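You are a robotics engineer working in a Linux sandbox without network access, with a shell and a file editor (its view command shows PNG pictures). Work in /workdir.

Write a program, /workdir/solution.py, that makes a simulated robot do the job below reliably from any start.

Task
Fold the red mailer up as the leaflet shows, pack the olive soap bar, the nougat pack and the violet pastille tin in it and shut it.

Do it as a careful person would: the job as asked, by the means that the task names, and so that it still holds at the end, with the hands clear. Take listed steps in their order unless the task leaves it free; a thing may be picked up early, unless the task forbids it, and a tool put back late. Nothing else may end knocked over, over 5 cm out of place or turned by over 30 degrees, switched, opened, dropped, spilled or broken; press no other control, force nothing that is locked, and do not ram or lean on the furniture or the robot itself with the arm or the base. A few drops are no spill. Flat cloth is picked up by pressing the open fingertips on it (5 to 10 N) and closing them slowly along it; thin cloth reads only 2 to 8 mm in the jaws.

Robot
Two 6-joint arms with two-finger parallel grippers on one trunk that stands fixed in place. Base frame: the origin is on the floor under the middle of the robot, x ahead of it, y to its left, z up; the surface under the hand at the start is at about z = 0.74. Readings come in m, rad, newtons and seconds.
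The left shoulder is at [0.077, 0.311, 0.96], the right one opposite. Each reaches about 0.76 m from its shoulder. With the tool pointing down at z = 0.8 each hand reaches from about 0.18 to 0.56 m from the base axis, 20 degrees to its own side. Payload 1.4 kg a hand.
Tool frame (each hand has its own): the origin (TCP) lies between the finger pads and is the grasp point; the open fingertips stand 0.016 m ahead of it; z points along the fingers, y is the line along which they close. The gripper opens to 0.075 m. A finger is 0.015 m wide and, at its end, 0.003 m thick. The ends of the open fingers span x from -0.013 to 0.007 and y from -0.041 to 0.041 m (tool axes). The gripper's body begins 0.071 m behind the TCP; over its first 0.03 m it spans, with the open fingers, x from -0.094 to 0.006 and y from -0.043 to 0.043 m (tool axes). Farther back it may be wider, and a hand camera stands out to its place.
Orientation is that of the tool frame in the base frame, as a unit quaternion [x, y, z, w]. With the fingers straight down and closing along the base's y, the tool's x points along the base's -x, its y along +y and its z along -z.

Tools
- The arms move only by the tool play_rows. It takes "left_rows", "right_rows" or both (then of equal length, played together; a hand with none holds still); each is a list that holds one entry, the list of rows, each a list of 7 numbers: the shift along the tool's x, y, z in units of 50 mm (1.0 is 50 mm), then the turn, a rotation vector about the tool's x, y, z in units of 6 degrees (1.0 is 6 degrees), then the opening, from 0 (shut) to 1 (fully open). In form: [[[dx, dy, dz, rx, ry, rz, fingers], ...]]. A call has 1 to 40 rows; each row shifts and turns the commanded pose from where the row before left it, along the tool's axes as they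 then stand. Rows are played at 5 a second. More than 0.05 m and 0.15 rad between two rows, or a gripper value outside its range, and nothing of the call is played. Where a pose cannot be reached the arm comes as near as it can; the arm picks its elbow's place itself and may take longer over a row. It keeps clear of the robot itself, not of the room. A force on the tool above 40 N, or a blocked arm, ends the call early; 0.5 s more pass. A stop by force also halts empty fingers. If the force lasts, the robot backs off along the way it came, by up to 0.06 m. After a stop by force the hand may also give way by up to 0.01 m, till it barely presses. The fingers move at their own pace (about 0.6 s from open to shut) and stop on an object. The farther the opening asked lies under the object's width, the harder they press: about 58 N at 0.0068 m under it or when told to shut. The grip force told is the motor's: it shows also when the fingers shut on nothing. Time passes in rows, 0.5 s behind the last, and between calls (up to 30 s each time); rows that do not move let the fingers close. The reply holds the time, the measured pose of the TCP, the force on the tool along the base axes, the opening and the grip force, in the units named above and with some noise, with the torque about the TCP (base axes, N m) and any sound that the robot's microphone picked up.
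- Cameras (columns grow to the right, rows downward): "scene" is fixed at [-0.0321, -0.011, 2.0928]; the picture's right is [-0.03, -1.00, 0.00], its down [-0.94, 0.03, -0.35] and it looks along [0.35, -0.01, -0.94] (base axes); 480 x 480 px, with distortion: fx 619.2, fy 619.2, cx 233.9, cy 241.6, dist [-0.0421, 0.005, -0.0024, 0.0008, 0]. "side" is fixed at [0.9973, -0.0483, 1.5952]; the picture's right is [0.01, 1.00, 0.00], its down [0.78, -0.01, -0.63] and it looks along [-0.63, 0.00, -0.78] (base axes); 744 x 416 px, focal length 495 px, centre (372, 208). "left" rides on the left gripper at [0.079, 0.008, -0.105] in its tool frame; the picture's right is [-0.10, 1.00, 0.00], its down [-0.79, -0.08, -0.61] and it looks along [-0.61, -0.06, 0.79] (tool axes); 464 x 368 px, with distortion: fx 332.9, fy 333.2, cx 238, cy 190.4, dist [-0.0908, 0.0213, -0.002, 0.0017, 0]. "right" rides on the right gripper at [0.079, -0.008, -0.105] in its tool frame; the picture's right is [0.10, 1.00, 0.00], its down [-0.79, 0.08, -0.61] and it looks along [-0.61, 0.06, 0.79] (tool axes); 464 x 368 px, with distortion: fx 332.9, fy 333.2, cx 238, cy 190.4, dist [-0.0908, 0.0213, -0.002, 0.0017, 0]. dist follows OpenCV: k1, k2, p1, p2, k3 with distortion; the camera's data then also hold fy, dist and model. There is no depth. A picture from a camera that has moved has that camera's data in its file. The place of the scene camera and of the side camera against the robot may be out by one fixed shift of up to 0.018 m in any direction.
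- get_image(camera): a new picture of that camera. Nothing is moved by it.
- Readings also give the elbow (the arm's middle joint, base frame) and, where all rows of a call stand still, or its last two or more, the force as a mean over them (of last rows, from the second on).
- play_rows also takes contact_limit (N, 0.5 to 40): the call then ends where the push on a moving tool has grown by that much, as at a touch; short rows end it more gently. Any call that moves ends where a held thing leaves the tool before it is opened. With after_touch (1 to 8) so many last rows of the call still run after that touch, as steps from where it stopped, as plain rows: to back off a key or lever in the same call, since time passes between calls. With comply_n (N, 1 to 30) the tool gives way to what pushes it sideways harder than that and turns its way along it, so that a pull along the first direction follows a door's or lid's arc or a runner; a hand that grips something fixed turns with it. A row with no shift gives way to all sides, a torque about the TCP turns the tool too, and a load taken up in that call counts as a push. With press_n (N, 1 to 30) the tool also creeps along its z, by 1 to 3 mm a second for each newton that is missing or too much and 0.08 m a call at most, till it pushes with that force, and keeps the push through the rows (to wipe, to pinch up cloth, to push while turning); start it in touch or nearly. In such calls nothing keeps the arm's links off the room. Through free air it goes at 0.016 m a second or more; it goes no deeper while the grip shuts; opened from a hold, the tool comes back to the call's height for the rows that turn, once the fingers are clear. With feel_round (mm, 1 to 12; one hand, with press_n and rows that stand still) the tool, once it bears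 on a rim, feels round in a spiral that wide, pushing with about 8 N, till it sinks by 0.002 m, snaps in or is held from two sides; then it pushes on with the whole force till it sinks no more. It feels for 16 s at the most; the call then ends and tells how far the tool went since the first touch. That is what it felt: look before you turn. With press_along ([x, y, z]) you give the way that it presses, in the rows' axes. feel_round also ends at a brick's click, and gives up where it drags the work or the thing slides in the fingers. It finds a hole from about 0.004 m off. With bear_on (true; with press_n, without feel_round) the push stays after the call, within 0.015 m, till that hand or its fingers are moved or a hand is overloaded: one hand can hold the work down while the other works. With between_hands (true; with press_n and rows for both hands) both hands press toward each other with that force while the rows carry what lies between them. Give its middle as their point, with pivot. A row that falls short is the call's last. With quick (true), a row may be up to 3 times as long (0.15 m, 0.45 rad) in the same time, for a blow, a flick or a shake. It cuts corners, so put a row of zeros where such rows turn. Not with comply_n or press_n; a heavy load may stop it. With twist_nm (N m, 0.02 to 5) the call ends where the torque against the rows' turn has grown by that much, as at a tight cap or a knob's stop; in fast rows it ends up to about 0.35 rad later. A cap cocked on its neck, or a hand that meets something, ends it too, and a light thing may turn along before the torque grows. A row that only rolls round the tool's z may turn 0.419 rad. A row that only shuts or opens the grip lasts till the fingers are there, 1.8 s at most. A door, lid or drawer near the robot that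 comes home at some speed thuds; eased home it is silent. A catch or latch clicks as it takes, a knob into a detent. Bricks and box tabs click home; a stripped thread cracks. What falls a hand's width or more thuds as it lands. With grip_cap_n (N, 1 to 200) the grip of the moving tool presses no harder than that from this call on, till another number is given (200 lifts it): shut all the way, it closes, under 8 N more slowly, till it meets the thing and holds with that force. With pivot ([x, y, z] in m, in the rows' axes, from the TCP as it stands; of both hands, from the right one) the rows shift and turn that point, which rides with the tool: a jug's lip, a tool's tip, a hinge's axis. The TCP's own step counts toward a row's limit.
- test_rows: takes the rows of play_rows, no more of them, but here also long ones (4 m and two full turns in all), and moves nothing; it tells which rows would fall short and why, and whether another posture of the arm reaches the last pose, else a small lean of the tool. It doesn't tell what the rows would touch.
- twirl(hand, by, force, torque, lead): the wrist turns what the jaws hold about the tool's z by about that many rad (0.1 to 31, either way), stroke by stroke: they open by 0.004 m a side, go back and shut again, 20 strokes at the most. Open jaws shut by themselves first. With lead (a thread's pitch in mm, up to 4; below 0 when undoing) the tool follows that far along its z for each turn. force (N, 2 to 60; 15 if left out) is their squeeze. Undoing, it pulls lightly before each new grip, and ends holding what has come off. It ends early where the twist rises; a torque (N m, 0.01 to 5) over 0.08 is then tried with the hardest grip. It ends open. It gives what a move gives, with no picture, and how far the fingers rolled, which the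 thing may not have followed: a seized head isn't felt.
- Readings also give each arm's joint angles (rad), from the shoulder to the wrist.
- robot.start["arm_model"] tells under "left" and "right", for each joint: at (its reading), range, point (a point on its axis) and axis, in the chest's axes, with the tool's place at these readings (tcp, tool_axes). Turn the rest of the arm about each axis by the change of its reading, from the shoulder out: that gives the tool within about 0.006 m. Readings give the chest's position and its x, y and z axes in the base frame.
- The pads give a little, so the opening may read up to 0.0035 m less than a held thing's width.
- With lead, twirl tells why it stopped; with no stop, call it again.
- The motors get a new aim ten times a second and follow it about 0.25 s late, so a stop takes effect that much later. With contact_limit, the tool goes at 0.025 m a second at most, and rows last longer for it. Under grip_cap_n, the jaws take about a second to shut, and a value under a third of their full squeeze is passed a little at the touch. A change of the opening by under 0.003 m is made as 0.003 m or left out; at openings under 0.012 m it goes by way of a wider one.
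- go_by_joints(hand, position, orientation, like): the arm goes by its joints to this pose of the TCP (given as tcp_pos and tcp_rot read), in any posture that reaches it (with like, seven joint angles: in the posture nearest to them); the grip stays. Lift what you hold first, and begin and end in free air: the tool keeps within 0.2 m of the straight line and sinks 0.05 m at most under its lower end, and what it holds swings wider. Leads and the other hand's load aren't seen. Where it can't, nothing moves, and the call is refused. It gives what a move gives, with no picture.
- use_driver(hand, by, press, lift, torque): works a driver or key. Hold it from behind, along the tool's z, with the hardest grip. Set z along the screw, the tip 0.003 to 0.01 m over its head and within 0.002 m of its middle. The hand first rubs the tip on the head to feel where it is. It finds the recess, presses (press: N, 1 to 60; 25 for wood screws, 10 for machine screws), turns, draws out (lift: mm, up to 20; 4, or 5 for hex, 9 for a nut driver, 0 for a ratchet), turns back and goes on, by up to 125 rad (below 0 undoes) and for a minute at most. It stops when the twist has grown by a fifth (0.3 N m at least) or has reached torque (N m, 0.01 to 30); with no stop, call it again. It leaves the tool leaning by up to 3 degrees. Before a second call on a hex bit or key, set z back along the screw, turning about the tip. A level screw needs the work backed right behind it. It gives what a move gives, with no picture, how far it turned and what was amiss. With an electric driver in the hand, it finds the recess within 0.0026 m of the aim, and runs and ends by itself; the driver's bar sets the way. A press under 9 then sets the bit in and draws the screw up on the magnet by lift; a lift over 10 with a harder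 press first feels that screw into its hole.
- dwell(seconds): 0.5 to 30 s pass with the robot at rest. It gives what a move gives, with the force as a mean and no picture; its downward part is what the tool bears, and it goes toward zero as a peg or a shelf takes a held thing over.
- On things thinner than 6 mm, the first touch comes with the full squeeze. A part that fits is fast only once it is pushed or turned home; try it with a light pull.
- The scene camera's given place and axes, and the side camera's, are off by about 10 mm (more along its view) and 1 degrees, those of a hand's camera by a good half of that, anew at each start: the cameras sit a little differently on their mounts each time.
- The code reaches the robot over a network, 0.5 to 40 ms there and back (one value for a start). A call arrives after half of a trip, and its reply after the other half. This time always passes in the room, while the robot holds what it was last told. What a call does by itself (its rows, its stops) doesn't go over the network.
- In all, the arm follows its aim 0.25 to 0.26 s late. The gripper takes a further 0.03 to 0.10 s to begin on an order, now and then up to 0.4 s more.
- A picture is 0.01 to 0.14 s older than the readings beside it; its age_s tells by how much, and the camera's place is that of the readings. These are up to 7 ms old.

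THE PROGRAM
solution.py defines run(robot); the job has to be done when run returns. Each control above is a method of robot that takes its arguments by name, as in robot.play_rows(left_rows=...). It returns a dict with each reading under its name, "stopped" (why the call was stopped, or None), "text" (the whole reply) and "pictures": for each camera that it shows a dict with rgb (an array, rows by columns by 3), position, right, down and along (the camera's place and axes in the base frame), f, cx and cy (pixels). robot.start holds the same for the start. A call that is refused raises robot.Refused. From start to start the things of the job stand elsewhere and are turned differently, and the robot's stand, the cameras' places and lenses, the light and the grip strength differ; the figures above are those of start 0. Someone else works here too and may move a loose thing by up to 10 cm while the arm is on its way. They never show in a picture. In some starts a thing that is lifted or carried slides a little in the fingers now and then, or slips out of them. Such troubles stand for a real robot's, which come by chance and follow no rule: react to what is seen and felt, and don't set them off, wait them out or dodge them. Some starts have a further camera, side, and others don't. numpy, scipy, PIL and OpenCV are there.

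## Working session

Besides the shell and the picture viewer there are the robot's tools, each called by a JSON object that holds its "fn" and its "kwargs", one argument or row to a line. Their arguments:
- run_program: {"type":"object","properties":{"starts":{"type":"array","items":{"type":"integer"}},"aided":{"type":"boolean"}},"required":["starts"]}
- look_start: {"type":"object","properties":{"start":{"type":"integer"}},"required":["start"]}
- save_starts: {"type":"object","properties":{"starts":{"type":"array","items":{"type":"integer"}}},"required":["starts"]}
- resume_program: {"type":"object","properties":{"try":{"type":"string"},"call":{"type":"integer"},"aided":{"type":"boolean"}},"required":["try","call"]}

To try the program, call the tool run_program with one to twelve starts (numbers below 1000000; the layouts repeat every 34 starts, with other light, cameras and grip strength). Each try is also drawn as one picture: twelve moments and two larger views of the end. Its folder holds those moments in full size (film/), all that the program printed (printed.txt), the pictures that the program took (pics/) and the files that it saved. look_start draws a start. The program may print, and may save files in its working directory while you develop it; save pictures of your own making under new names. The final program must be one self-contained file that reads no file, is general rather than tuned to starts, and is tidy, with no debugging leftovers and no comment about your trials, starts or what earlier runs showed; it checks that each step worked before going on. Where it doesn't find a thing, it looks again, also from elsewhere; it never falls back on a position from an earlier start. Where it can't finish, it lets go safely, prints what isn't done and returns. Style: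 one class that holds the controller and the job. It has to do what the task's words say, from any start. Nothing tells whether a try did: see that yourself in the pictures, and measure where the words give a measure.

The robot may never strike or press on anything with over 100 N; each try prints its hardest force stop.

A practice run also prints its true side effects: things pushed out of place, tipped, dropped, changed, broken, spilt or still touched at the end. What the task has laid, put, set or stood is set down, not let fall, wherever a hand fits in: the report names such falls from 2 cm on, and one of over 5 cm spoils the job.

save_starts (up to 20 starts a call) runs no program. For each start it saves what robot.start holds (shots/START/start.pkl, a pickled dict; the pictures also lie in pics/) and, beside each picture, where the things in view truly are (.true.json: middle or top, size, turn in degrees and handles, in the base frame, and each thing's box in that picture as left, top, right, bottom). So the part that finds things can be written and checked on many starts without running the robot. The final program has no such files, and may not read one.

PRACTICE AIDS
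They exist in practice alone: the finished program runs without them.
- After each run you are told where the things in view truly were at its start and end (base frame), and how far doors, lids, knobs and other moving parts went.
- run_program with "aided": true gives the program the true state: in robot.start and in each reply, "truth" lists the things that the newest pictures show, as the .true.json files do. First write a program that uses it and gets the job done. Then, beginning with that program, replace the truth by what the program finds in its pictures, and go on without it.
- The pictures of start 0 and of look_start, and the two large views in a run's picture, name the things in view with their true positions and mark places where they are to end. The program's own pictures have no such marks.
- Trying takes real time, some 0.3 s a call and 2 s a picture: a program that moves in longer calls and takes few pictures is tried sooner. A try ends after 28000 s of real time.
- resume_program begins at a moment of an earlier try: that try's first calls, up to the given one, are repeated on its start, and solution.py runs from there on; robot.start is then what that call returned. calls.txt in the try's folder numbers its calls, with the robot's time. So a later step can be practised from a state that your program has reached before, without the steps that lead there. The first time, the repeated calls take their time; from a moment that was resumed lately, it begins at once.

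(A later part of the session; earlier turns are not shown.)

```bash
cd /workdir; cat src/25_table.py src/30_cal.py src/40_fold.py
```

```text
    # ------------------------------------------------------------------ the table and the goods

    def survey(self, views):
        """Finds the bare strip of table round the blank: its near, left and right ends and the leaflet's foot."""
        cell = 0.004
        xs, ys = np.arange(0.08, 1.0, cell), np.arange(-0.7, 0.7, cell)
        bare = np.zeros((len(xs), len(ys)))
        for view in views:
            red_green, green_blue, green = np.moveaxis(view['colour'], -1, 0)
            off = np.maximum(np.abs(red_green) / 0.08, np.abs(green_blue) / 0.12)
            votes = 0.9 * ((off < 1) & (np.abs(green) < 0.45)) - 1.1 * ((off > 1.7) | (green < -1.1))
            bare += self.from_above(view, votes * ~(view['red'] | view['hidden']), xs, ys)

        def end(votes, start, way):
            """The index up to which the votes, counted from a start, are most for bare table."""
            return start + way * int(np.cumsum(votes[start::way]).argmax())

        i, j = np.searchsorted(xs, self.at(0.04, 0, 0)[0]), np.searchsorted(ys, self.at(0.04, 0, 0)[1])
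        rows = slice(i - 15, i + 35)
        for _ in range(2):
            right, left = (end(bare[rows].sum(axis=0), j, way) for way in (-1, 1))
            near = end(bare[:, right:left].sum(axis=1), i, -1)
            rows = slice(near, i + 35)
        self.near, self.left, self.right = xs[near], ys[left], ys[right]
        beyond = cv2.blur(bare, (5, 1))
        foot = np.array([xs[end(beyond[:, k] + 0.05, i, 1)] for k in range(right, left + 1)])
        self.far = np.stack([ys[right:left + 1], minimum_filter(median_filter(foot, 41), 5)], axis=1)

    def room_on_table(self, points):
        """How far points keep from the table's near and left edges, from the mat and from the leaflet."""
        x, y = points[..., 0], points[..., 1]
        return np.array([x - self.near, self.left - y, y - self.right, np.interp(y, *self.far.T) - x])

    def clutter(self):
        """Points on what stands about: the parts on the mat, the leaflets that lean back behind, and the goods."""
        x, y = np.meshgrid(np.arange(self.near, 0.9, 0.008), np.arange(-0.72, 0.5, 0.008))
        foot = np.where(y < self.right, self.near + 0.4, np.interp(y, *self.far.T))
        height = np.maximum(0.068 * (y < self.right), np.minimum(1.6 * (x - foot), 0.25) * (y < self.left))
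        points = [np.stack([x, y, TABLE + height * part], axis=-1)[height > 0] for part in (0.3, 0.65, 1)]
        for name, pose in self.goods.items():
            outline = self.outline(name, pose)
            points.append(np.linspace(outline, outline.mean(axis=0), 4).reshape(-1, 3))
        return np.vstack(points)

    @staticmethod
    def outline(name, pose, top=THICK):
        """Points round the top face of one of the goods at a pose (x, y, heading of its length)."""
        width, length, _ = GOODS[name]
        around = np.arange(24) * np.pi / 12
        ring = np.stack([np.cos(around), np.sin(around)], axis=1)
        if width != length:
            ring /= np.abs(ring).max(axis=1)[:, None]
        return np.c_[ring * [length / 2, width / 2], np.zeros(24)] @ turn('z', pose[2]).T + [*pose[:2], TABLE + top]

    @staticmethod
    def likeness(name, view):
        """For each pixel, from -1 to 1, how much it looks like one of the goods; 0 where the robot is in the way."""
        def distance(colour):
            return np.linalg.norm((view['colour'] - colour) * [1, 0.8, 0.15], axis=-1)

        mine = np.min([distance(colour) for colour in GOODS[name][2]], axis=0)
        others = [(0, 0, 0), (0, 0, -0.6), (0.3, -0.13, -0.3), (0.61, -0.26, -0.5), (-0.24, -0.38, -0.8), (-0.23, -0.35, 0.5),
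                  (-0.55, -0.9, -0.7)] + [colours[0] for other, (_, _, colours) in GOODS.items() if other != name]
        rest = np.min([distance(colour) for colour in others], axis=0)
        return np.clip(2 * (rest - mine) / (rest + mine), -1, 1) * ~view['hidden']

    def spot(self, name, views, around=None, top=THICK):
        """The pose of one of the goods, on the strip or within 0.13 m of a place; None if the views don't show it."""
        cell, half = 0.003, 22
        low, high = ([self.near, self.right], [self.near + 0.5, self.left]) if around is None else (
            around[:2] - 0.13, around[:2] + 0.13)
        xs, ys = (np.arange(a - half * cell, b + half * cell, cell) for a, b in zip(low, high))
        images = [self.likeness(name, view) for view in views]
        evidence = np.sum([self.from_above(view, image, xs, ys, top) for view, image in zip(views, images)], axis=0)
        room = self.room_on_table(np.stack(np.meshgrid(xs, ys, indexing='ij'), axis=-1))
        evidence = np.where((room.min(axis=0) > -0.025) & (room[3] > 0.01), evidence, np.minimum(evidence, 0)).astype('f')
        best = (0.15 * GOODS[name][0] * GOODS[name][1] / cell ** 2, None)
        for heading in range(0, 180, 10):
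            shape = np.zeros((2 * half + 1,) * 2, 'f')
            cv2.fillPoly(shape, [np.round(self.outline(name, (0, 0, heading))[:, 1::-1] / cell + half).astype('i')], 1)
            rim = cv2.dilate(shape, np.ones((7, 7), 'u1')) - shape
            scores = (cv2.matchTemplate(evidence, shape, cv2.TM_CCORR)
                      - cv2.matchTemplate(np.maximum(evidence, 0), rim, cv2.TM_CCORR))
            _, score, _, (j, i) = cv2.minMaxLoc(scores)
            if score > best[0]:
                best = (score, np.array([xs[i + half], ys[j + half], heading]))
        if best[1] is None:
            return None
        xs, ys = (np.arange(-0.075, 0.075, 0.0015) + centre for centre in best[1][:2])
        grid = np.stack([*np.meshgrid(xs, ys, indexing='ij'), np.ones((len(xs), len(ys)))], axis=-1).astype('f')
        images = [self.from_above(view, image, xs, ys, top) for view, image in zip(views, images)]

        def shapes(pose):
            upper, lower = self.outline(name, pose, top), self.outline(name, pose, top - THICK)
            for view in views:
                cast = lower + (view['place'] - lower) * THICK / (view['place'][2] - lower[0, 2])
                faces = ConvexHull(np.vstack([upper, cast])[:, :2]).equations.astype('f')
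                yield np.clip(0.5 - (grid @ faces.T).max(axis=-1) / 0.003, 0, 1)

        pose = minimize(lambda pose: -sum((shape * image).sum() for shape, image in zip(shapes(pose), images)), best[1],
                        method='Nelder-Mead', options=dict(
                            initial_simplex=best[1] + np.vstack([np.zeros(3), np.diag([0.004, 0.004, 7])]), maxfev=70)).x
        shown = max((shape * np.sign(image)).sum() / shape.sum() for shape, image in zip(shapes(pose), images))
        return pose if shown > 0.35 else None
    # ------------------------------------------------------------------ calibrating on the flat blank

    @staticmethod
    def lean(yaw=0.0, pitch=0.0, roll=0.0):
        """Tool axes: at zero the fingers point down and close along y, with the camera toward the robot.

        Roll tips the pads so that the fingers point to the left; pitch points them away from the camera."""
        return turn('z', yaw) @ turn('x', roll) @ turn('y', -pitch) @ TOOL_DOWN

    def viewpoints(self, hand, count):
        """Poses as unlike each other as may be from which a hand's camera sees much of the blank."""
        s = SIDE[hand]
        place, axes = self.mount[hand]
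        rim = np.vstack([self.rim[name][0] @ frame.T + origin for name, (frame, origin) in self.frames().items()
                         if name not in ('floor', 'back', 'lid')])
        choices = []
        for yaw, (tilt, way), distance, a in itertools.product(
                range(-150, 61, 30), [(0, 0), (35, 0), (35, -50), (35, -100), (55, -100), (35, 60)],
                (0.22, 0.27, 0.32), (-0.02, 0.08)):
            tool = turn([np.sin(np.radians(s * way)), -np.cos(np.radians(way)), 0], tilt) @ self.lean(s * yaw)
            gaze = tool @ [-0.42, 0, 0.91]
            camera = self.at(a, 0, 0) - distance * gaze
            tip = camera - tool @ place
            joints, room = self.motor_joints(hand, tip, tool)
            seen = (rim - camera) @ tool @ axes
            x, y = seen[:, :2].T / np.maximum(seen[:, 2], 1e-3)
            shown = ((np.abs(x) < 0.65) & (y > -0.55) & (y < np.where(np.abs(x) < 0.2, 0.3, -0.05))).mean()
            if (room > 0.15 and gaze[2] < -0.6 and shown > 0.4 and tip[2] > TABLE + 0.09 and camera[0] > 0.22
                    and camera[2] > TABLE + 0.13 and 0.27 < tip[0] < 0.54 and s * tip[1] > -0.22):
                choices.append((shown, joints, (tip, tool, 1.0)))
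        chosen = [max(choices, key=lambda choice: choice[0])] if choices else []
        while 0 < len(chosen) < min(count, len(choices)):
            chosen.append(max(choices, key=lambda choice: choice[0] * min(
                np.linalg.norm((choice[1] - other[1]) * [1, 1, 1, 2, 2, 1]) for other in chosen)))
        route = chosen[:1]
        while len(route) < len(chosen):
            route.append(min((choice for choice in chosen if not any(choice is done for done in route)),
                             key=lambda choice: np.abs(choice[1] - route[-1][1]).max()))
        return [choice[2] for choice in route]

    def fingertips(self, views):
        """Pixels of the two open fingertips, where the pictures of one hand show them against colour."""
        colour = np.max([view['light'][..., 0] - view['light'][..., 2] for view in views], axis=0)
        grey = (colour < 0.45 * np.median(colour[:150])).astype('u1')
        found = []
        for y in (-0.039, 0.039):
            point = np.array([0.0045, y, 0.0])
            column, line = self.project(views[0], point, self.mount[views[0]['name']]).astype(int)
            window = cv2.morphologyEx(grey[line - 40:line + 50, column - 35:column + 35], cv2.MORPH_OPEN,
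                                      np.ones((3, 3), 'u1'))
            lines, columns = np.nonzero(window)
            if len(lines) > 100 and lines.min() > 2:
                found.append((point, np.array([columns[lines < lines.min() + 2].mean() + column - 35,
                                               lines.min() - 0.5 + line - 40])))
        return found

    def solve_calibration(self, shots, stated, tips):
        """Joint offsets, camera mounts and the blank's pose that best explain what the hands' cameras saw.

        A shot is a view, its camera's pose in the blank's frame and the whitener of that pose's error."""
        guess = self.box.copy()
        arm = np.r_[np.radians([0.6, 0.6, 0.6, 4, 1.5, 2.5]), [0.005] * 3, [0.007] * 3, [0.003] * 3, [0.008] * 2]
        slack = np.r_[arm, arm, 0.03, 0.03, 3]

        def apply(x):
            for hand, part in zip(SIDE, x[:-3].reshape(2, -1)):
                self.offset[hand] = part[:6]
                self.mount[hand] = (stated[hand][0] + part[6:9], spin(part[9:12]) @ stated[hand][1])
                # The readings are about right straight ahead of the shoulder, whatever the joints' offsets.
                ahead = np.array([0.35, 0.3 * SIDE[hand], 0.85])
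                tilt = spin([*part[15:], 0])
                tip = self.forward(hand, self.inverse(hand, ahead, TOOL_DOWN)[0] + part[:6])[0]
                self.base[hand] = (ahead + part[12:15] - tilt @ tip, tilt)
            self.box = guess + x[-3:]

        def errors(x):
            apply(x)
            heading, found = turn('z', self.box[2]), []
            for view, (place, axes), whitener in shots:
                self.place_camera(view)
                found.append(whitener @ np.r_[heading.T @ (view['place'] - self.at(0, 0, 0)) - place,
                                              spin_of(heading.T @ view['axes'] @ axes.T)])
            for view, point, pixel in tips:
                found.append((self.project(view, point, self.mount[view['name']]) - pixel) / 1.5)
            return np.concatenate(found)

        x = least_squares(lambda x: np.r_[errors(x), x / slack], np.zeros(len(slack)), x_scale=slack).x
        x = least_squares(lambda x: np.r_[3 * self.robust(errors(x) / 3), x / slack], x, x_scale=slack).x
        misfit = np.sqrt(np.mean(errors(x) ** 2))
        for hand in SIDE:
            self.goal[hand] = (*self.true_pose(hand, self.inverse(hand, *self.sent[hand])[0]), *self.goal[hand][2:])
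        return misfit

    def shot(self, view, rough):
        """A hand's view of the blank with the camera's pose against it, or None where too little of it shows."""
        if rough:
            seen, _ = self.find_blank([view])
            if abs(wrap(seen[2] - self.box[2])) < 15:
                back = turn('z', self.box[2] - seen[2])
                view['place'] = self.at(0, 0, 0) + back @ (view['place'] - [seen[0], seen[1], TABLE])
                view['axes'] = back @ view['axes']
        information = self.fit_camera(view, (30, 20, 12, 6, 3, 3), (0.015, 0.06))
        if view['matched'] < 60 or view['missed'] > 0.25 * view['matched']:
            return None
        heading = turn('z', self.box[2])
        both = np.kron(np.eye(2), heading)
        spread = both.T @ np.linalg.inv(information + np.eye(6)) @ both + np.diag([0.0007] * 3 + [0.002] * 3) ** 2
        return (view, (heading.T @ (view['place'] - self.at(0, 0, 0)), heading.T @ view['axes']),
                np.linalg.cholesky(np.linalg.inv(spread)).T)

    def calibrate(self):
        """Finds the blank, and on its known outline the true pose of both arms and of every camera."""
        stated = dict(self.mount)
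        self.park(*SIDE)
        fixed = [self.look(name) for name in self.fixed]
        self.box, _ = self.find_blank(fixed)
        shots, tips = [], []
        for hand in SIDE:
            views = []
            for pose in self.viewpoints(hand, 6):
                self.travel(hand, pose)
                views.append(self.look(hand))
                shot = self.shot(views[-1], rough=not any(done[0]['name'] == hand for done in shots))
                if shot:
                    shots.append(shot)
                    self.solve_calibration(shots, stated, tips)
            tips += [(views[0], *tip) for tip in self.fingertips(views)]
            self.park(hand)
        misfit = self.solve_calibration(shots, stated, tips)
        for view in fixed:
            self.fit_camera(view, (20, 12, 6, 3, 3), (0.012, 0.015))
            self.mount[view['name']] = (view['place'], view['axes'])
        return misfit, shots, tips


    # ------------------------------------------------------------------ strokes

    def crease(self, panel, angle):
        """A panel's rotation and shift, as frames gives them, were it folded to this angle."""
        return self.frames(fold={**self.fold, panel: angle})[panel]

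    @staticmethod
    def between(keys, steps):
        """Values from key to key, no step in any column larger than the one given for it."""
        keys = np.array(keys, float)
        values = [keys[0]] if len(keys) == 1 else []
        for key, following in zip(keys, keys[1:]):
            count = int(np.ceil((np.abs(following - key) / steps).max() - 1e-6))
            values += list(np.linspace(key, following, max(count, 1) + 1)[1:])
        return values

    def stroke(self, panel, edge, yaw, *keys, lift=0.0):
        """Poses in which the pad of the outer finger takes a panel round by a point (a, b) of its edge.

        The tool's yaw is about the one given. Each key gives: the panel's angle, how far the fingertip's leading
        corner reaches past the edge, the push toward the crease, the jaws' opening, and the tool's skew against
        the edge, its pitch, and its roll toward the crease."""
        inward = -PANELS[panel][1]
        sense = inward @ turn('z', yaw)[:, 1]
        path = []
        for angle, bite, push, opening, skew, pitch, roll in self.between(keys, [4, 0.005, 3, 0.15, 7.5, 7.5, 7.5]):
            frame, origin = self.crease(panel, angle)
            axes = self.aim(yaw + sense * skew, pitch, sense * roll)
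            corner = origin + frame @ [*edge, 0] + bite * self.aim(yaw, 0, sense * roll)[:, 2]
            across = axes[:, 1] * np.sign(axes[:, 1] @ frame @ (inward + UP))
            path.append((corner + 0.01 * axes[:, 0] + opening * JAW / 2 * across, axes, opening,
                         frame @ (push * inward + lift * UP)))
        return path

    def touch(self, panel, fold, spot, axes, opening=0.0, finger=0):
        """The pose in which the fingers touch a panel from outside at a spot (a, b), with the creases as in fold.

        With open jaws, finger is the side (tool y) of the one that touches."""
        fold = {**self.fold, **fold}
        family = [panel]
        for name, (parent, *_) in PANELS.items():
            if parent in family and abs(fold[name]) < 15:
                family.append(name)
        outlines = [PANELS[name][3][:, :2].astype('f') for name in family]
        frame, origin = self.frames(fold=fold)[panel]
        points = self.finger_points(0.0)
        points = points[points[:, 1] * finger >= 0] @ axes.T @ frame + [*spot, 0]
        depth = next((point[2] for point in points[np.argsort(-points[:, 2])] if any(
            cv2.pointPolygonTest(outline, point[:2].tolist(), True) > -0.001 for outline in outlines)), 0.0)
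        return origin + frame @ [*spot, -depth - CARD / 2] - finger * opening * JAW / 2 * axes[:, 1], axes, opening

    def shove(self, panel, *keys):
        """Poses in which the shut fingers push a panel round from outside.

        Each key gives: the panel's angle, the spot (a, b) of the pattern that the tips are at, and the tool's yaw,
        pitch and roll."""
        return [self.touch(panel, {panel: angle}, (a, b), self.aim(*lean))
                for angle, a, b, *lean in self.between(keys, [4, 0.012, 0.012, 7, 7, 7])]

    def roll_over(self, side, *keys):
        """Poses in which the inner finger takes a standing side wall's inner half over and down into the box.

        Each key gives: that half's angle from upright, the finger's distance from its crease, the jaws' opening,
        the tool's roll toward the box and the finger's push."""
        s = SIDE[side]
        path = []
        for angle, reach, opening, roll, push in self.between(keys, [6, 0.006, 0.12, 6, 2]):
            fold = {f'{side} outer': 91, f'{side} top': min(angle, 90), f'{side} inner': max(angle - 90, 0)}
            pose = self.touch(f'{side} inner', fold, (0.0, s * (0.163 + reach)), self.aim(0, 33, -s * roll), opening, -s)
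            path.append((*pose, push * self.frames(fold={**self.fold, **fold})[f'{side} inner'][0][:, 2]))
        return path

    def pin(self, hand, a, b, axes, opening=0.0, force=16.0):
        """Presses the fingertips on the card."""
        self.travel(hand, (self.at(a, b, 0.015), axes, opening), -0.025 * UP)
        self.settle(hand, 0.003)
        self.move(hand, (self.at(a, b, CARD),), (None, None, None, -force * UP), step=0.006)

    def get_under(self, hand, panel, edge, yaw, push=5.5):
        """Gets a finger under the edge of a flat panel while the other hand pins the blank.

        The fingertip rocks on the table: one corner lifts the edge by friction, then the other turns in under it.
        Gives the last key of that stroke."""
        holder = OTHER[hand]
        way, crease = PANELS[panel][1:3]
        inward = turn('z', self.box[2]) @ -way
        per_mm = np.degrees(0.001 / (way[:2] @ edge - crease))
        keys = [(0, 0.0015, push, 0.55, 18, -12, 12), (8 * per_mm, 0, push, 0.55, 18, 14, 12),
                (8 * per_mm, 0, push, 0.55, -10, 20, 25), (20 * per_mm, 0, 3, 0.5, -4, 36, 36)]
        tip, axes, opening, _ = self.stroke(panel, edge, yaw, keys[0])[0]
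        self.travel(hand, (tip + 0.008 * (UP - inward), axes, opening), -0.03 * UP)
        self.settle(hand)
        self.move(hand, (tip - 0.008 * inward, None, None, -5 * UP), (tip, None, None, 2 * inward - 5 * UP), step=0.004)
        pressing = self.goal[holder][3][2] * UP
        self.play({hand: self.line(hand, [(None, None, None, push * inward - 4 * UP)]),
                   holder: self.line(holder, [(None, None, None, pressing - push / 3 * inward)])})
        if (tip - self.pose(hand)[0]) @ inward > 0.004:
            self.move(hand, (None, None, None, (push + 2) * inward - 3 * UP))
        path = self.stroke(panel, edge, yaw, *keys)
        downs = np.interp(np.arange(len(path)), [-1, 3, 7, len(path) - 1], [4, 2, 1, 0])
        self.play({hand: [(*pose[:3], pose[3] - down * UP) for pose, down in zip(path, downs)]})
        return keys[-1]

    def carry(self, hand, panel, *keys):
        """Poses in which a hand that pinches a panel moves the mailer.

        Each key gives: the mailer's pose, the floor's tilt, the panel's angle and the push down on the table."""
        frame, origin = self.frames()[panel]
        tip, axes, opening, force = self.goal[hand]
        tip, axes = frame.T @ (tip - origin), frame.T @ axes
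        start = (*self.box, self.fold['floor'], self.fold[panel], -force[2])
        path = []
        for *box, self.fold['floor'], self.fold[panel], press in self.between([start, *keys], [0.012, 0.012, 4, 4, 4, 2]):
            self.box = np.array(box)
            frame, origin = self.frames()[panel]
            path.append((origin + frame @ tip, frame @ axes, opening, -press * UP))
        return path

    def pinch(self, hand, b, pitch):
        """Pinches the standing front wall from above."""
        frame, origin = self.frames()['front']
        axes = turn('z', self.box[2]) @ turn('y', self.fold['front'] - 90) @ self.lean(-90 * SIDE[hand], pitch)
        tip = origin + frame @ [-0.092, b, 0]
        self.travel(hand, (tip + 0.04 * UP, axes, 0.4), -0.02 * UP)
        self.settle(hand, 0.002)
        self.move(hand, (tip,), (None, None, 0.0), (None,))
        if not 0.001 < self.width(hand) < 0.008:
            raise Hindered('the front wall is not in the jaws')

    def hold(self, hand, to, b=0.045, pitch=36.0, force=13.0):
        """Takes the mailer by its front wall, b toward the hand's side, slides it to a pose and presses it down."""
        self.pinch(hand, SIDE[hand] * b, pitch)
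        self.play({hand: self.carry(hand, 'front', (*to, 0, 90, 1), (*to, 0, 90, force))})
        self.track()

    def let_go(self, hand, opening=0.4):
        self.move(hand, (None, None, None, FREE), (None, None, opening), (None,), (self.goal[hand][0] + 0.07 * UP,))

    def depth_in_blank(self, points):
        """How far inside the flat blank's outline points (a, b) lie."""
        cell, half = 0.002, 150
        shape = np.zeros((2 * half + 1,) * 2, 'u1')
        for _, _, _, outline in PANELS.values():
            cv2.fillPoly(shape, [np.round(outline[:, :2] / cell + half).astype('i')], 1)
        shape = cv2.morphologyEx(shape, cv2.MORPH_CLOSE, np.ones((3, 3), 'u1'))
        return self.sample(cv2.distanceTransform(shape, cv2.DIST_L2, 5), points / cell + half) * cell

    def drag(self, *boxes):
        """Slides the flat blank through these poses, under the fingertips of both hands."""
        boxes = [self.box, *boxes]
        grid = np.array(list(itertools.product(np.arange(-0.1, 0.26, 0.01), np.arange(-0.21, 0.211, 0.01))))
        grid = grid[self.depth_in_blank(grid) > 0.018]
        tracks = np.array([box[:2] + grid @ turn('z', box[2])[:2, :2].T for box in boxes])
        middle = np.mean([box[:2] + turn('z', box[2])[:2, 0] * 0.05 for box in boxes], axis=0)
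        spots, leans = {}, {}
        for hand, s in SIDE.items():
            wish = np.array([np.clip(middle[0], 0.36, 0.46), middle[1] + 0.12 * s])
            cost = np.linalg.norm(tracks - wish, axis=2).max(axis=0) + (tracks[..., 0].min(axis=0) < self.near + 0.02)
            spots[hand] = np.array([*grid[cost.argmin()], CARD])
            leans[hand] = self.lean(-25 * s, 20, -8 * s)
            self.travel(hand, (self.at(*spots[hand]) + 0.012 * UP, leans[hand], 0.0), -0.03 * UP)
            self.settle(hand, 0.003)
        self.play({hand: self.line(hand, [(self.at(*spots[hand]),), (None, None, None, -5 * UP)], 0.006)
                   for hand in SIDE})
        paths = {hand: [] for hand in SIDE}
        for self.box in self.between(boxes, [0.01, 0.01, 3]):
            for hand, path in paths.items():
                way = self.at(*spots[hand]) - (path or [self.goal[hand]])[-1][0]
                path.append((self.at(*spots[hand]), leans[hand], 0.0, 3.5 * way / (np.linalg.norm(way) + 1e-6) - 5 * UP))
        self.play(paths)
        for _ in range(2):
            lags = {hand: (self.goal[hand][0] - self.pose(hand)[0]) * [1, 1, 0] for hand in SIDE}
            if not 0.006 < max(map(np.linalg.norm, lags.values())) < 0.04:
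                break
            self.play({hand: self.line(hand, [(None, None, None, self.goal[hand][3] + 200 * lag)])
                       for hand, lag in lags.items()})
        self.play({hand: self.line(hand, [(None, None, None, FREE), (self.goal[hand][0] + 0.03 * UP,)])
                   for hand in SIDE})
```

```bash
cd /workdir; cat src/50_steps.py; cat dev/harness.py dev/mk.py dev/fake.py dev/l2 dev/lg
```

```text
    # ------------------------------------------------------------------ the walls

    def raise_front(self):
        """Tilts the floor up against the pinned back wall, which starts the back crease, then pinches the front wall,
        lays the floor down again by it and bends it well over, since card springs back."""
        edge = (-0.1172, 0.03)
        self.pin('right', 0.097, 0.0, self.aim(90, 22, 40))
        under = self.get_under('left', 'floor', edge, 90)
        keys = [under, (22, 0.006, 2, 0.45, 0, 38, 42), (45, 0.018, 0, 0.45, 0, 38, 45), (92, 0.02, 0, 0.45, 0, 38, 28)]
        self.play({'left': self.stroke('floor', edge, 90, *keys, lift=1.5),
                   'right': self.line('right', [(None, None, None, -16 * UP)])})
        self.catch_up('left', self.crease('floor', 92)[0][:, 2])
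        self.wait(7)
        self.play({'left': self.stroke('floor', edge, 90, keys[-1], (64, 0.02, 0, 0.3, 0, 38, 26))})
        self.grip('left', 0.0)
        if self.width('left') < 0.001:
            raise Hindered('the front edge slid off the finger')
        self.fold.update(floor=64, back=64)
        self.shift('right', 0.02 * UP - 0.07 * self.goal['right'][1][:, 2])
        self.park('right')
        self.fold['back'] = 53
        here, (x, y, heading) = self.box, self.station('overbend')
        self.play({'left': self.carry('left', 'front', (*here, 5, 59, 0), (*here, 0, 70, 3), (*here, 0, 90, 2),
                                      (x, y, heading, 0, 90, 1), (x, y, heading, 0, 100, 3), (x, y, heading, 0, 147, 4))})
        self.wait(8)
        self.play({'left': self.carry('left', 'front', (x, y, heading, 0, 86, 1), (x, y, -75, 0, 86, 1))})
        self.fold['back'] = 42
        self.let_go('left')
        self.park('left')
        self.track('front', 'back')

    def raise_back(self):
        """Pins the left side panel, and pushes the lid from behind till the back wall is bent well over."""
        self.slide('right', self.station('back'))
        self.pin('left', 0.0, 0.196, self.aim(0, 15), 0.55)
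        start = min(self.fold['back'] - 7, 80)
        keys = [(start, 0.208, -0.16, 10, 0, 62), (start, 0.208, -0.085, 10, 0, 62), (90, 0.208, -0.06, 10, 0, 58),
                (120, 0.18, -0.05, 10, 0, 48), (151, 0.135, -0.04, 10, 0, 35)]
        self.travel('right', self.shove('back', keys[0])[0])
        self.settle('right', 0.003)
        self.play({'right': self.shove('back', *keys)})
        self.catch_up('right', self.crease('back', 151)[0][:, 2])
        self.wait(9)
        self.play({'right': self.shove('back', keys[4], keys[3], (86, 0.208, -0.07, 10, 0, 54),
                                       (80, 0.208, -0.19, 10, 0, 54))})
        self.fold['back'] = 85
        self.park('right')
        self.shift('left', 0.08 * UP)
        self.park('left')
        self.track('back')

    def fold_in(self, side, part):
        """Pushes an ear or a wing round from outside and well into the box, and keeps it there a while."""
        s, panel = SIDE[side], f'{side} {part}'
        a, first, end, yaws, force = {'back ear': (0.074, -35, 146, (16, 36), 0), 'front ear': (-0.074, -35, 140, (12, 17), 0),
                                      'wing': (0.175, -25, 156, (16, 38), 6)}[part]
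        reach = 0.124 if part == 'wing' else 0.127
        keys = [(angle, a, s * b, s * yaw, 0, -62 * s) for angle, b, yaw in
                [(first, reach + 0.005, 0), (33, 0.13, 0), (90, reach, yaws[0]), (end, reach, yaws[1])]]
        path, across = self.shove(panel, *keys[:2]), self.crease(panel, 10)[0][:, 2]
        self.travel(side, path[0], 0.05 * path[0][1][:, 2])
        self.settle(side, 0.002)
        pushes = np.interp(np.arange(len(path)), [4, len(path) - 1], [0, force])
        self.play({side: [(*pose, push * across) for pose, push in zip(path, pushes)]})
        for more in (3, 6):
            if force and (self.goal[side][0] - self.pose(side)[0]) @ across > 0:
                self.move(side, (None, None, None, (force + more) * across))
        path = self.shove(panel, *keys[1:])
        self.play({side: [(*pose, force / 3 * self.crease(panel, angle)[0][:, 2])
                          for pose, angle in zip(path, np.linspace(33, end, len(path)))]})
        if not force:
            self.catch_up(side, self.crease(panel, end)[0][:, 2], 5)
        self.wait(8)
        if force:
            self.play({side: self.shove(panel, keys[3], (80, *keys[2][1:]))})
        self.fold[panel] = 85
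        self.shift(side, -0.09 * self.goal[side][1][:, 2])

    def fold_ears(self, side):
        self.hold(OTHER[side], self.station(f'{side} ears'), -0.02, 25, 8)
        for part in ('back ear', 'front ear'):
            if self.fold[f'{side} {part}'] < 65:
                self.fold_in(side, part)
        self.let_go(OTHER[side])
        self.park(OTHER[side])
        self.inspect(side, f'{side} back ear', f'{side} front ear')

    def lift_side(self, side):
        """Gets under a flat side panel and lifts it upright once, so that it stays raised."""
        panel, edge = f'{side} outer', (0.008, SIDE[side] * 0.2238)
        under = self.get_under(side, panel, edge, 0)
        upright = (92, 0.018, 0, 0.45, 0, 33, 15)
        self.play({side: self.stroke(panel, edge, 0, under, (25, 0.006, 2, 0.45, 0, 35, 40),
                                     (50, 0.016, 0, 0.45, 0, 34, 38), upright, lift=1.5)})
        self.wait(4)
        self.play({side: self.stroke(panel, edge, 0, upright, (50, 0.016, 0, 0.45, 0, 33, 40),
                                     (50, -0.02, 0, 0.45, 0, 33, 40))})
        self.fold[panel] = 49
        self.track(panel)
        if self.fold[panel] < 25:
            raise Hindered(f'the {side} side panel slid off the finger')

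    def nudge_back(self, side):
        """Sets the back wall quite upright, so that its ear doesn't stand in the way of the side wall's top."""
        s = SIDE[side]
        keys = [(angle, 0.185, 0.11 * s, -10 * s, 0, -62 * s) for angle in (self.fold['back'] - 9, 96, 74)]
        path = self.shove('back', *keys)
        self.travel(side, path[0], 0.04 * path[0][1][:, 2])
        self.play({side: path})
        self.fold['back'] = 85
        self.shift(side, -0.06 * path[0][1][:, 2])

    def clasp(self, side, lean, depth, gap=None):
        """The pose of shut jaws round a rolled side wall, leaning into the box, with the tips so far below its top."""
        s, tilt = SIDE[side], np.radians(lean)
        axes = self.aim(0, 33, s * lean)
        gap = gap or 0.0097 * np.cos(tilt) + depth * np.sin(tilt)
        return self.at(0.01, s * (0.0948 + depth * np.sin(tilt)), 0.0645 - depth) - gap / 2 * s * axes[:, 1], axes, 0.0, FREE

    def roll_side(self, side):
        """Stands a side panel up, rolls its inner half over the ears and works its tabs into the floor's slots."""
        s, panel = SIDE[side], f'{side} outer'
        self.hold(OTHER[side], self.station(f'{side} wall'))
        if self.fold[panel] < 25:
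            self.lift_side(side)
        if self.fold['back'] < 84:
            self.nudge_back(side)
        path = self.shove(panel, (self.fold[panel] - 14, 0, 0.2 * s, 0, 33, -52 * s), (60, 0, 0.197 * s, 0, 33, -42 * s),
                          (90, 0, 0.197 * s, 0, 33, -20 * s))
        self.travel(side, path[0], 0.04 * path[0][1][:, 2])
        clicks = self.clicks
        self.play({side: path + self.roll_over(
            side, (0, 0.034, 0, 20, 2), (30, 0.034, 0.5, 20, 3.5), (60, 0.034, 0.76, 18, 3), (90, 0.036, 0.7, 10, 3),
            (120, 0.042, 0.68, -4, 3), (150, 0.05, 0.58, -14, 2))})
        self.fold.update({panel: 90, f'{side} top': 90, f'{side} inner': 90})
        self.move(side, (*self.clasp(side, 14, 0.034, 0.04)[:2], 0.58), step=0.008)
        self.seat_tabs(side)
        self.let_go(OTHER[side])
        self.park(OTHER[side])
        self.press_top(side, 0.0885)
        self.park(side)
        self.latched[side] = self.clicks > clicks
        self.track(panel, f'{side} top', f'{side} inner')

    def seat_tabs(self, side):
        """Squeezes the rolled wall, rights the jaws so that the tabs come over their slots, and lets them drop in."""
        self.play({side: [self.clasp(side, 14, 0.036, 0.03)] * 3}, grip_cap_n=45)
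        self.move(side, self.clasp(side, 14, 0.038), self.clasp(side, 0, 0.038), self.clasp(side, 3, 0.038), step=0.003)
        self.grip(side, (self.width(side) + 0.004) / JAW)
        self.grip(side, 0.0)
        self.move(side, self.clasp(side, 14, 0.038), step=0.003)
        self.grip(side, (self.width(side) + 0.004) / JAW)
        self.grip(side, 0.6, grip_cap_n=200)
        self.let_go(side, 0.8)

    def press_top(self, side, b):
        self.move(side, (self.at(0, SIDE[side] * b, 0.082), self.aim(0, 33), 0.0))
        self.track(hand=side)
        self.move(side, (self.at(0, SIDE[side] * b, 0.076),))
        self.settle(side)
        self.move(side, (self.at(0, SIDE[side] * b, 0.069),), (None, None, None, -16 * UP), (None,), step=0.005)
        self.shift(side, 0.05 * UP)

    # ------------------------------------------------------------------ the lid

    def fold_wing(self, side):
        self.hold(OTHER[side], self.station(f'{side} wing'))
        self.fold_in(side, 'wing')
        self.let_go(OTHER[side])
        self.park(OTHER[side], side)
        self.track(f'{side} wing', 'lid')

    def on_flap(self, hand, *keys):
        """Poses in which the pad of the upper finger bears on the tuck flap from outside.

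        Each key gives: the flap's angle, how far the lid gives way, the tool's angle from upright, the tips'
        distance from the crease, the gap of the jaws, and the pushes down and toward the back."""
        s, back, path = SIDE[hand], turn('z', self.box[2])[:, 0], []
        for flap, lid, lean, reach, gap, down, push in self.between(keys, [5, 5, 5, 0.008, 0.008, 2, 2]):
            frame, origin = self.frames(fold={**self.fold, 'flap': flap, 'lid': self.fold['lid'] + lid})['flap']
            axes = self.aim(-90 * s, 36, s * lean)
            clear = (0.058 - reach) * np.sin(np.radians(max(lean - flap - lid, 0)))
            path.append((origin + frame @ [0.2216 + reach, 0.015 * s, -0.002] + s * (clear - gap / 2) * axes[:, 1],
                         axes, gap / JAW, push * back - down * UP))
        return path

    def fold_flap(self, hand):
        """Pinches the tuck flap and breaks its crease, then presses its end down till it is bent well over."""
        self.slide(OTHER[hand], self.station('lid'))
        start = self.fold['flap']
        if start < 30:
            path = []
            for flap, back, down in self.between([(start, 0, 0), (start, 0, 7), (start + 20, 2.5, 7), (50, 1.5, 6),
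                                                  (78, 0.5, 4), (42, 0, 0)], [5, 1, 3.5]):
                frame, origin = self.crease('flap', flap)
                path.append((origin + frame @ [0.2336, 0.015 * SIDE[hand], 0],
                             frame @ turn('y', 90) @ self.lean(-90 * SIDE[hand], 36), 0.0,
                             back * turn('z', self.box[2])[:, 0] - down * UP))
            self.travel(hand, (*path[0][:2], 0.5), 0.07 * path[0][1][:, 2])
            self.settle(hand, 0.002)
            self.grip(hand, 0.0)
            if self.width(hand) < 0.001:
                raise Hindered('the tuck flap is not in the jaws')
            self.play({hand: path[:-8]})
            self.wait(3)
            self.play({hand: path[-8:] + self.on_flap(hand, *[(36, 0, 42, 0.012, 0.014, 0, 0)] * 3,
                                                      (36, 0, 42, 0.052, 0.014, 0, 0))})
            start = 42
        else:
            pose = self.on_flap(hand, (start - 8, 0, min(start, 70), 0.052, 0.025, 0, 0))[0]
            self.travel(hand, pose, 0.03 * pose[1][:, 2])
            self.settle(hand, 0.002)
        keys = [(start - 6, 0, min(start, 70), 0.052, 0.014, 0, 0), (start - 2, 1, min(start + 20, 76), 0.052, 0.02, 1.5, 0.5),
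                (max(start, 66), 3, 76, 0.053, 0.02, 4, 0.5), (90, 5, 72, 0.052, 0.02, 4, 0.5),
                (110, 3, 68, 0.048, 0.02, 3.5, 1), (132, 1, 66, 0.046, 0.02, 3, 1.5)]
        self.play({hand: self.on_flap(hand, *keys)})
        self.wait(8)
        self.play({hand: self.on_flap(hand, keys[-1], (100, 1, 66, 0.046, 0.02, 0, 0), (64, 0, 66, 0.048, 0.02, 0, 0),
                                      (64, 0, 66, 0.085, 0.02, 0, 0))})
        self.fold['flap'] = 78
        self.park(hand)
        self.track('flap', 'lid')

    def astride(self, hand, *keys):
        """Poses in which the jaws stand astride the corner between lid and tuck flap.

        Each key gives: the angles of lid and flap, the tool's angle from upright, the front finger's distance from the
        flap's crease, and the pushes toward the lid's crease and round it."""
        s, path = SIDE[hand], []
        for lid, flap, lean, reach, down, push in self.between(keys, [4, 5, 5, 0.005, 2, 2]):
            frames = self.frames(fold={**self.fold, 'lid': lid, 'flap': flap})
            axes, (frame, origin) = self.aim(-90 * s, 36, s * lean), frames['lid']
            front = frames['flap'][1] + frames['flap'][0] @ [0.2216 + reach, 0.012 * s, -0.002]
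            gap = ((front - origin) @ frame[:, 2] + 0.002) / -(s * axes[:, 1] @ frame[:, 2])
            gap = min(gap + 0.0006 * max(115 - flap, 0), 0.056)
            path.append((front + gap / 2 * s * axes[:, 1], axes, gap / JAW, frame @ [-down, 0, push]))
        return path

    def shut_lid(self, hand):
        """Keeps the tuck flap bent between the jaws while they lower the lid, lets it go inside and presses the lid home."""
        s, lid = SIDE[hand], self.fold['lid']
        keys = [(lid + 2, self.fold['flap'], 2, 0.046, 0, 0), (lid + 5, 95, 2, 0.046, 2.5, 0), (lid + 3, 112, 2, 0.042, 2.5, 0),
                (lid + 2, 124, 2, 0.036, 2.5, 0), (lid + 6, 124, 2, 0.036, 3, 2.5), (max(lid + 10, 20), 123, 5, 0.036, 2.5, 3.5),
                (40, 122, 15, 0.035, 2, 3.5), (56, 121, 27, 0.034, 2, 3.5), (70, 120, 35, 0.032, 1.5, 3.5)]
        tip, axes, opening, _ = self.astride(hand, keys[0])[0]
        self.travel(hand, (tip + 0.012 * UP, axes, opening), -0.01 * UP)
        self.settle(hand, 0.002)
        self.play({hand: self.line(hand, [(tip,)], 0.008) + self.astride(hand, *keys)})
        self.catch_up(hand, self.crease('lid', 70)[0][:, 2], 7)
        path, push = [], np.linalg.norm(self.goal[hand][3])
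        for lid, gap, lean, push in self.between([(70, 0.037, 35, push), (74, 0.045, 14, push), (78, 0.065, 5, push),
                                                  (90, 0.07, 0, 9)], [4, 0.008, 5, 2]):
            axes, (frame, origin) = self.aim(-90 * s, 36, s * lean), self.crease('lid', lid)
            path.append((origin + frame @ [0.1896, 0.012 * s, -CARD / 2] - gap / 2 * s * axes[:, 1], axes, gap / JAW,
                         push * frame[:, 2]))
        self.play({hand: path})
        self.wait(10)
        self.fold.update(lid=90, flap=90)
        self.shift(hand, 0.06 * UP)
        self.park(hand)
        self.wait(5)
        self.track('lid', 'flap')

    def slide(self, hand, to):
        """Brings the mailer to a pose by its front wall, unless it is about there."""
        if np.linalg.norm(to[:2] - self.box[:2]) > 0.012 or abs(wrap(to[2] - self.box[2])) > 5:
            self.pinch(hand, SIDE[hand] * 0.045, 10)
            self.play({hand: self.carry(hand, 'front', (*to, 0, self.fold['front'], 1))})
            self.let_go(hand)
            self.park(hand)
            self.track()


# ======================= dev harness =======================
import pickle, time, os, traceback
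def f3(a): return '['+' '.join('%.4g'%(round(float(x),4)) for x in np.ravel(a))+']'
ABBR={'front wall':'front','back wall':'back','tuck flap':'flap','lid':'lid'}
for _s in SIDE:
    for _a,_b in (('front ear','front ear'),('back ear','back ear'),('outer wall','outer'),('wall top','top'),('inner wall','inner'),('lid wing','wing')): ABBR[_s+' '+_a]=_s+' '+_b
SHORT={n:(''.join(w[0] for w in n.split()).upper() if ' ' in n else n) for n in PANELS}
class Counting:
    def __init__(s,robot,job,n0): s.r=robot; s.n=n0; s.start=robot.start; s.job=job
    def __getattr__(s,k):
        f=getattr(s.r,k)
        if k=='Refused': return f
        def g(**kw):
            s.n+=1; return f(**kw)
        return g
class Dev(MailerJob):
    def __init__(self,robot,state=None):
        self.logf=open('log.txt','w'); self.T={}; self.fresh=set(); self.states={}; self.views=[]; self.recs=[]
        super().__init__(Counting(robot,self,0))
        if state:
            self.__dict__.update(state['d']); self.robot.n=state['n']; self.goal={h:(*g,FREE)[:4] for h,g in self.goal.items()}
        self.take(robot.start)
    def log(self,*a):
        self.logf.write('#%d '%self.robot.n+' '.join(f3(x) if isinstance(x,(np.ndarray,list)) else '%.4g'%x if isinstance(x,float) else str(x) for x in a)+'\n'); self.logf.flush()
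    def take(self,r):
        open('texts.txt','a').write('#%d %s\n%s\n'%(self.robot.n,[k for k in r if not k.startswith(('left','right'))],r.get('text','')[:1500]))
        k=len(self.sounds); super().take(r); self.fresh=set()
        for t in r.get('truth') or []:
            n=t['name'].replace('red mailer ',''); n=ABBR.get(n,n); self.T[n]=t; self.fresh.add(n)
        if 'left_tcp_pos' in r: self.recs.append((self.robot.n,{h:(self.inverse(h,*self.sent[h])[0],self.read_joints(h),self.force(h),np.array(r[h+'_torque'])) for h in SIDE}))
        for s in self.sounds[k:]: self.log('   SOUND',s)
        if r.get('stopped') or 'out of reach' in r['text']:
            self.log('   STOP',(r.get('stopped') or '')[:110],re.findall(r'(\w+) hand out of reach.*?\((row.*?)\)',r['text']).__str__()); self.stops=getattr(self,'stops',0)+1
            if self.stops>getattr(self,'max_stops',1): raise Unfinished('dev: stopped')
        return r
    def command(self,hand,tip,axes,force):
        j,m=self.motor_joints(hand,tip,axes)
        if m<0 and self.robot.n!=getattr(self,'_un',0): self._un=self.robot.n; self.log('   UNREACH',hand,tip,m,j)
        return super().command(hand,tip,axes,FREE if hasattr(self,'dry') else force)
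    def look(self,name):
        v=super().look(name); self.views.append(dict(n=self.robot.n,name=name,pic={k:v[k] for k in v if k not in('light','red_green','green_blue','red','wood')},box=self.box.copy(),fold=dict(self.fold),T=dict(self.T),fresh=set(self.fresh),poses={h:(self.read_joints(h),self.pose(h),self.width(h)) for h in SIDE})); return v
    def mark(self,tag):
        self.states[tag]=pickle.loads(pickle.dumps(dict(n=self.robot.n,d={k:v for k,v in self.__dict__.items() if k not in('robot','logf','states','views','recs','reading','rim')})))
        pickle.dump(self.states,open('states.pkl','wb')); self.log('MARK',tag)
    def save(self): pickle.dump(self.views,open('views.pkl','wb')); pickle.dump(self.recs,open('recs.pkl','wb'))
    def local(self,p): return turn('z',-self.box[2])@(p-self.at(0,0,0))
    def st(self,tag,h):
        p,R=self.pose(h); self.log(tag,h[0],'at',np.round(self.local(p)*1000,1),'err',np.round(turn('z',-self.box[2])@(p-self.goal[h][0])*1000,1),'F',np.round(turn('z',-self.box[2])@self.force(h),0),'w',self.width(h)*1000)
    def true_box(self):
        m=self.T['red mailer']; return np.array([*m['centre'][:2],wrap(m['yaw']+90)])
    def ang(self,tag=''):
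        if 'red mailer' not in self.T: return
        m=self.T['red mailer']
        self.log('  =',tag,'M',m['centre'],wrap(m['yaw']+90),'t%g'%m['tilt']+('' if 'red mailer' in self.fresh else '?'),' '.join(SHORT[k]+'=%.0f'%t['now']+('' if k in self.fresh else '?') for k,t in sorted(self.T.items()) if k in SHORT and abs(t['now'])>1.5 and not(tag=='' and abs(t['now']-self.__dict__.setdefault('shown',{}).get(k,999))<1.5) and self.__dict__.setdefault('shown',{}).update({k:t['now']}) is None))
def sync(J,folds=True):
    if hasattr(J,'dry'): return
    fresh=set()
    for c in ('side','scene'): J.look(c); fresh|=J.fresh
    J.box=J.true_box(); J.fresh=fresh
    J.clutter=np.array([np.array(t['centre'])+turn('z',t.get('yaw',0))@(np.array(t['size'])*u) for n,t in J.T.items() if n not in PANELS and 'mailer' not in n and 'size' in t and 'centre' in t and len(t['size'])==3 for u in itertools.product((-.5,0,.5),repeat=3)])
    for k in J.fold:
        if folds and k in J.T and k!='floor': J.fold[k]=J.T[k]['now']
def run(robot):
    J=Dev(robot,STATE)
    try: experiment(J)
    except Unfinished as e: J.log('UNFINISHED',e)
    except Exception: J.log(traceback.format_exc()[-700:])
    J.save()
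def see(J,tag,*cams):
    fresh=set()
    for c in cams or ('side','scene'): J.look(c); fresh|=J.fresh
    J.fresh=fresh; J.ang(tag)
#!/usr/bin/env python3
# mk.py EXP [RUN TAG]  -> solution.py = src + harness + dev/EXP.py, with the state marked TAG in RUN embedded
import sys,glob,pickle,base64,os
os.chdir('/workdir')
src=''.join(open(f).read() for f in sorted(glob.glob('src/*.py')))
if sys.argv[1]!='final':
    st='None'
    if len(sys.argv)>2:
        run=sorted(glob.glob('runs/*'+sys.argv[2]+'*'))[-1]; s=pickle.load(open(run+'/states.pkl','rb'))[sys.argv[3]]
        st='pickle.loads(__import__("base64").b64decode(%r))'%base64.b64encode(pickle.dumps(s)); print('resume',os.path.basename(run),'call',s['n'])
    src+=open('dev/harness.py').read()+'STATE='+st+'\n'+open('dev/'+sys.argv[1]+'.py').read()
open('solution.py','w').write(src); compile(src,'solution.py','exec')
# offline check: runs job steps on an ideal kinematic robot and reports the least clearances (mm) since the last report
import sys,pickle,os,numpy as np
sys.path.insert(0,'/workdir'); os.chdir('/workdir/tmp')
import solution as S
from solution import *
class Stub:
    class Refused(Exception): pass
    def __init__(s,st=6): s.start=dict(pickle.load(open(f'../shots/{st}/start.pkl','rb')),text='')
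RAD=dict(fore=.04,knuck=.068,wrist=.053,body=.03,cam=.015,fing=.016)
def caps(h,q):
    p,R,ch=MailerJob.forward(h,q); T=lambda *v:p+R@v
    seg=dict(fore=(ch[1],ch[2]),knuck=(ch[2],ch[3]),wrist=(ch[3],T(-.045,0,-.09)),body=(T(-.075,0,-.09),T(-.015,0,-.09)),cam=(T(0,0,-.135),T(.08,0,-.125)),fing=(T(-.03,0,-.06),T(0,0,0)))
    return np.vstack([np.linspace(*seg[k],6) for k in RAD])
RR=np.repeat(list(RAD.values()),6); NM=np.repeat(list(RAD),6); BP=MailerJob.body_points()
PATHS={n:PANELS[n][3][:,:2].astype('f') for n in PANELS}
class Dry(Dev):
    dry=True; quiet=False; panels=True
    def __init__(s,box,fold={}):
        super().__init__(Stub()); s.box=np.array(box,float); s.fold.update(fold); s.worst={}; s.reports=[]; s.calls=0; s.rows=0
        s.goal={h:(np.array([.25,.44*SIDE[h],.97]),TOOL_DOWN,1.,FREE) for h in SIDE}; s.sent={h:s.goal[h][:2] for h in SIDE}
    def sag(s,h,j): return np.zeros(6)
    def pose(s,h): return s.goal[h][:2] if hasattr(s,'goal') else s.read_pose(h)
    def width(s,h): return max(s.goal[h][2]*JAW,getattr(s,'held',.0025)) if hasattr(s,'goal') else JAW
    def m(s,k,v,note=''):
        if v<s.worst.get(k,(9,))[0]: s.worst[k]=(v,note)
    def check(s,moving):
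        C={}
        for h in SIDE:
            tip,R,op,F=s.goal[h]; q,room=s.motor_joints(h,tip,R); qc,room2=s.motor_joints(h,*MailerJob.command(s,h,tip,R,F)); C[h]=caps(h,qc)
            if h not in moving: continue
            if np.any(F): room=min(room,room2)
            lim=np.minimum(q-JOINT_LOW,JOINT_HIGH-q); s.m('room_'+h[0],room/10,'j%d'%(lim.argmin()+1) if lim.min()<=room+.03 else 'far')
            for qq in (q,qc):
                p,A,ch=s.forward(h,qq); P=np.vstack([s.finger_points(op)[::5],BP])@A.T+p; box=lambda P:np.linalg.norm(np.maximum(np.abs(P-[0,0,.845])-[.16,.43,.027],0),axis=1).min()
                s.m('plat_'+h[0],min(box(P),box(np.linspace(ch[2],ch[3],3))-.045))
            arm=np.vstack([np.linspace(ch[1],ch[2],8),np.linspace(ch[0],ch[1],8)]); s.m('self_'+h[0],np.linalg.norm(P[-40:,None]-arm[None],axis=2).min()-.045)
            B=BP@R.T+tip; Fp=s.finger_points(op); Fp=Fp[Fp[:,2]<-.035]@R.T+tip; s.m('table_'+h[0],min(B[:,2].min(),Fp[:,2].min()+.005)-TABLE)
            if s.panels:
                LK=np.vstack([np.linspace(ch[2],ch[3],3),np.linspace(ch[1],ch[2],6)]); LK=np.vstack([np.linspace(*s.forward(h,q)[2][2:4],3),np.linspace(*s.forward(h,q)[2][1:3],6)])
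                for name in ('lid','flap','left wing','right wing'):
                    ax,o=s.frames()[name]; Pp=s.rim[name][0]@ax.T+o; s.m('link_'+h[0],np.linalg.norm(Pp[:,None]-LK[None],axis=2).min()-.045,SHORT[name])
                for name,(ax,o) in s.frames().items():
                    if ax[2,2]>.995 and o[2]<.745: continue
                    L=(B-o)@ax; L=L[np.abs(L[:,2])<.015]; lo,hi=PATHS[name].min(0)-.015,PATHS[name].max(0)+.015; L=L[((L[:,:2]>lo)&(L[:,:2]<hi)).all(1)]
                    if len(L): s.m('card_'+h[0],min(np.hypot(max(0,-cv2.pointPolygonTest(PATHS[name],(float(l[0]),float(l[1])),True)),l[2]) for l in L),SHORT[name])
        D=np.linalg.norm(C['left'][:,None]-C['right'][None],axis=2)-RR[:,None]-RR[None]; i,j=np.unravel_index(D.argmin(),D.shape); s.m('arms',D.min(),NM[i]+'/'+NM[j])
    def play(s,paths,**o):
        n=max(map(len,paths.values())); s.calls+=1; s.rows+=n
        for i in range(n):
            for h,p in paths.items(): s.goal[h]=(*p[min(i,len(p)-1)],FREE)[:4]; s.sent[h]=MailerJob.command(s,h,*s.goal[h][:2],s.goal[h][3])
            if i%2==1 or i==n-1: s.check(paths)
        return True
    def st(s,tag='',*a):
        lim=dict(link=.01,room=.008,plat=.015,self=.01,table=.008,card=.01,arms=.025)
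        t=' '.join('%s=%.0f%s'%(k,v*1000,'('+n+')' if n else '') for k,(v,n) in s.worst.items() if v<lim[k.split('_')[0]]); s.worst={}
        if t: s.reports.append(tag.strip()+': '+t)
    ang=note=st
    def wait(s,t): pass
    def settle(s,*a,**k): pass
    def mark(s,t): pass
    def look(s,n): pass
    def log(s,*a): pass
    def track(s,*a,**k): return True
def run(f,boxes,fold={}):
    for b in boxes:
        J=Dry(b,fold); f(J); J.st('end'); print(b,' | '.join(J.reports) or 'ok')
#!/bin/bash
/workdir/dev/lg $1 | sed -E 's/ (LBE|LFE|RBE|RFE|RI|RO|RT|LO|LT|LI)=[0-9]+\??//g'
#!/bin/bash
cd /workdir; for d in $(ls -d runs/$(ls runs | tail -1 | cut -c1-3)*); do [ -n "$1" ] && [[ $d != *"$1" ]] && continue; echo "== $d"; sed 's/\[0\./[./g; s/ 0\./ ./g; s/-0\./-./g; s/  */ /g' $d/log.txt; done
```

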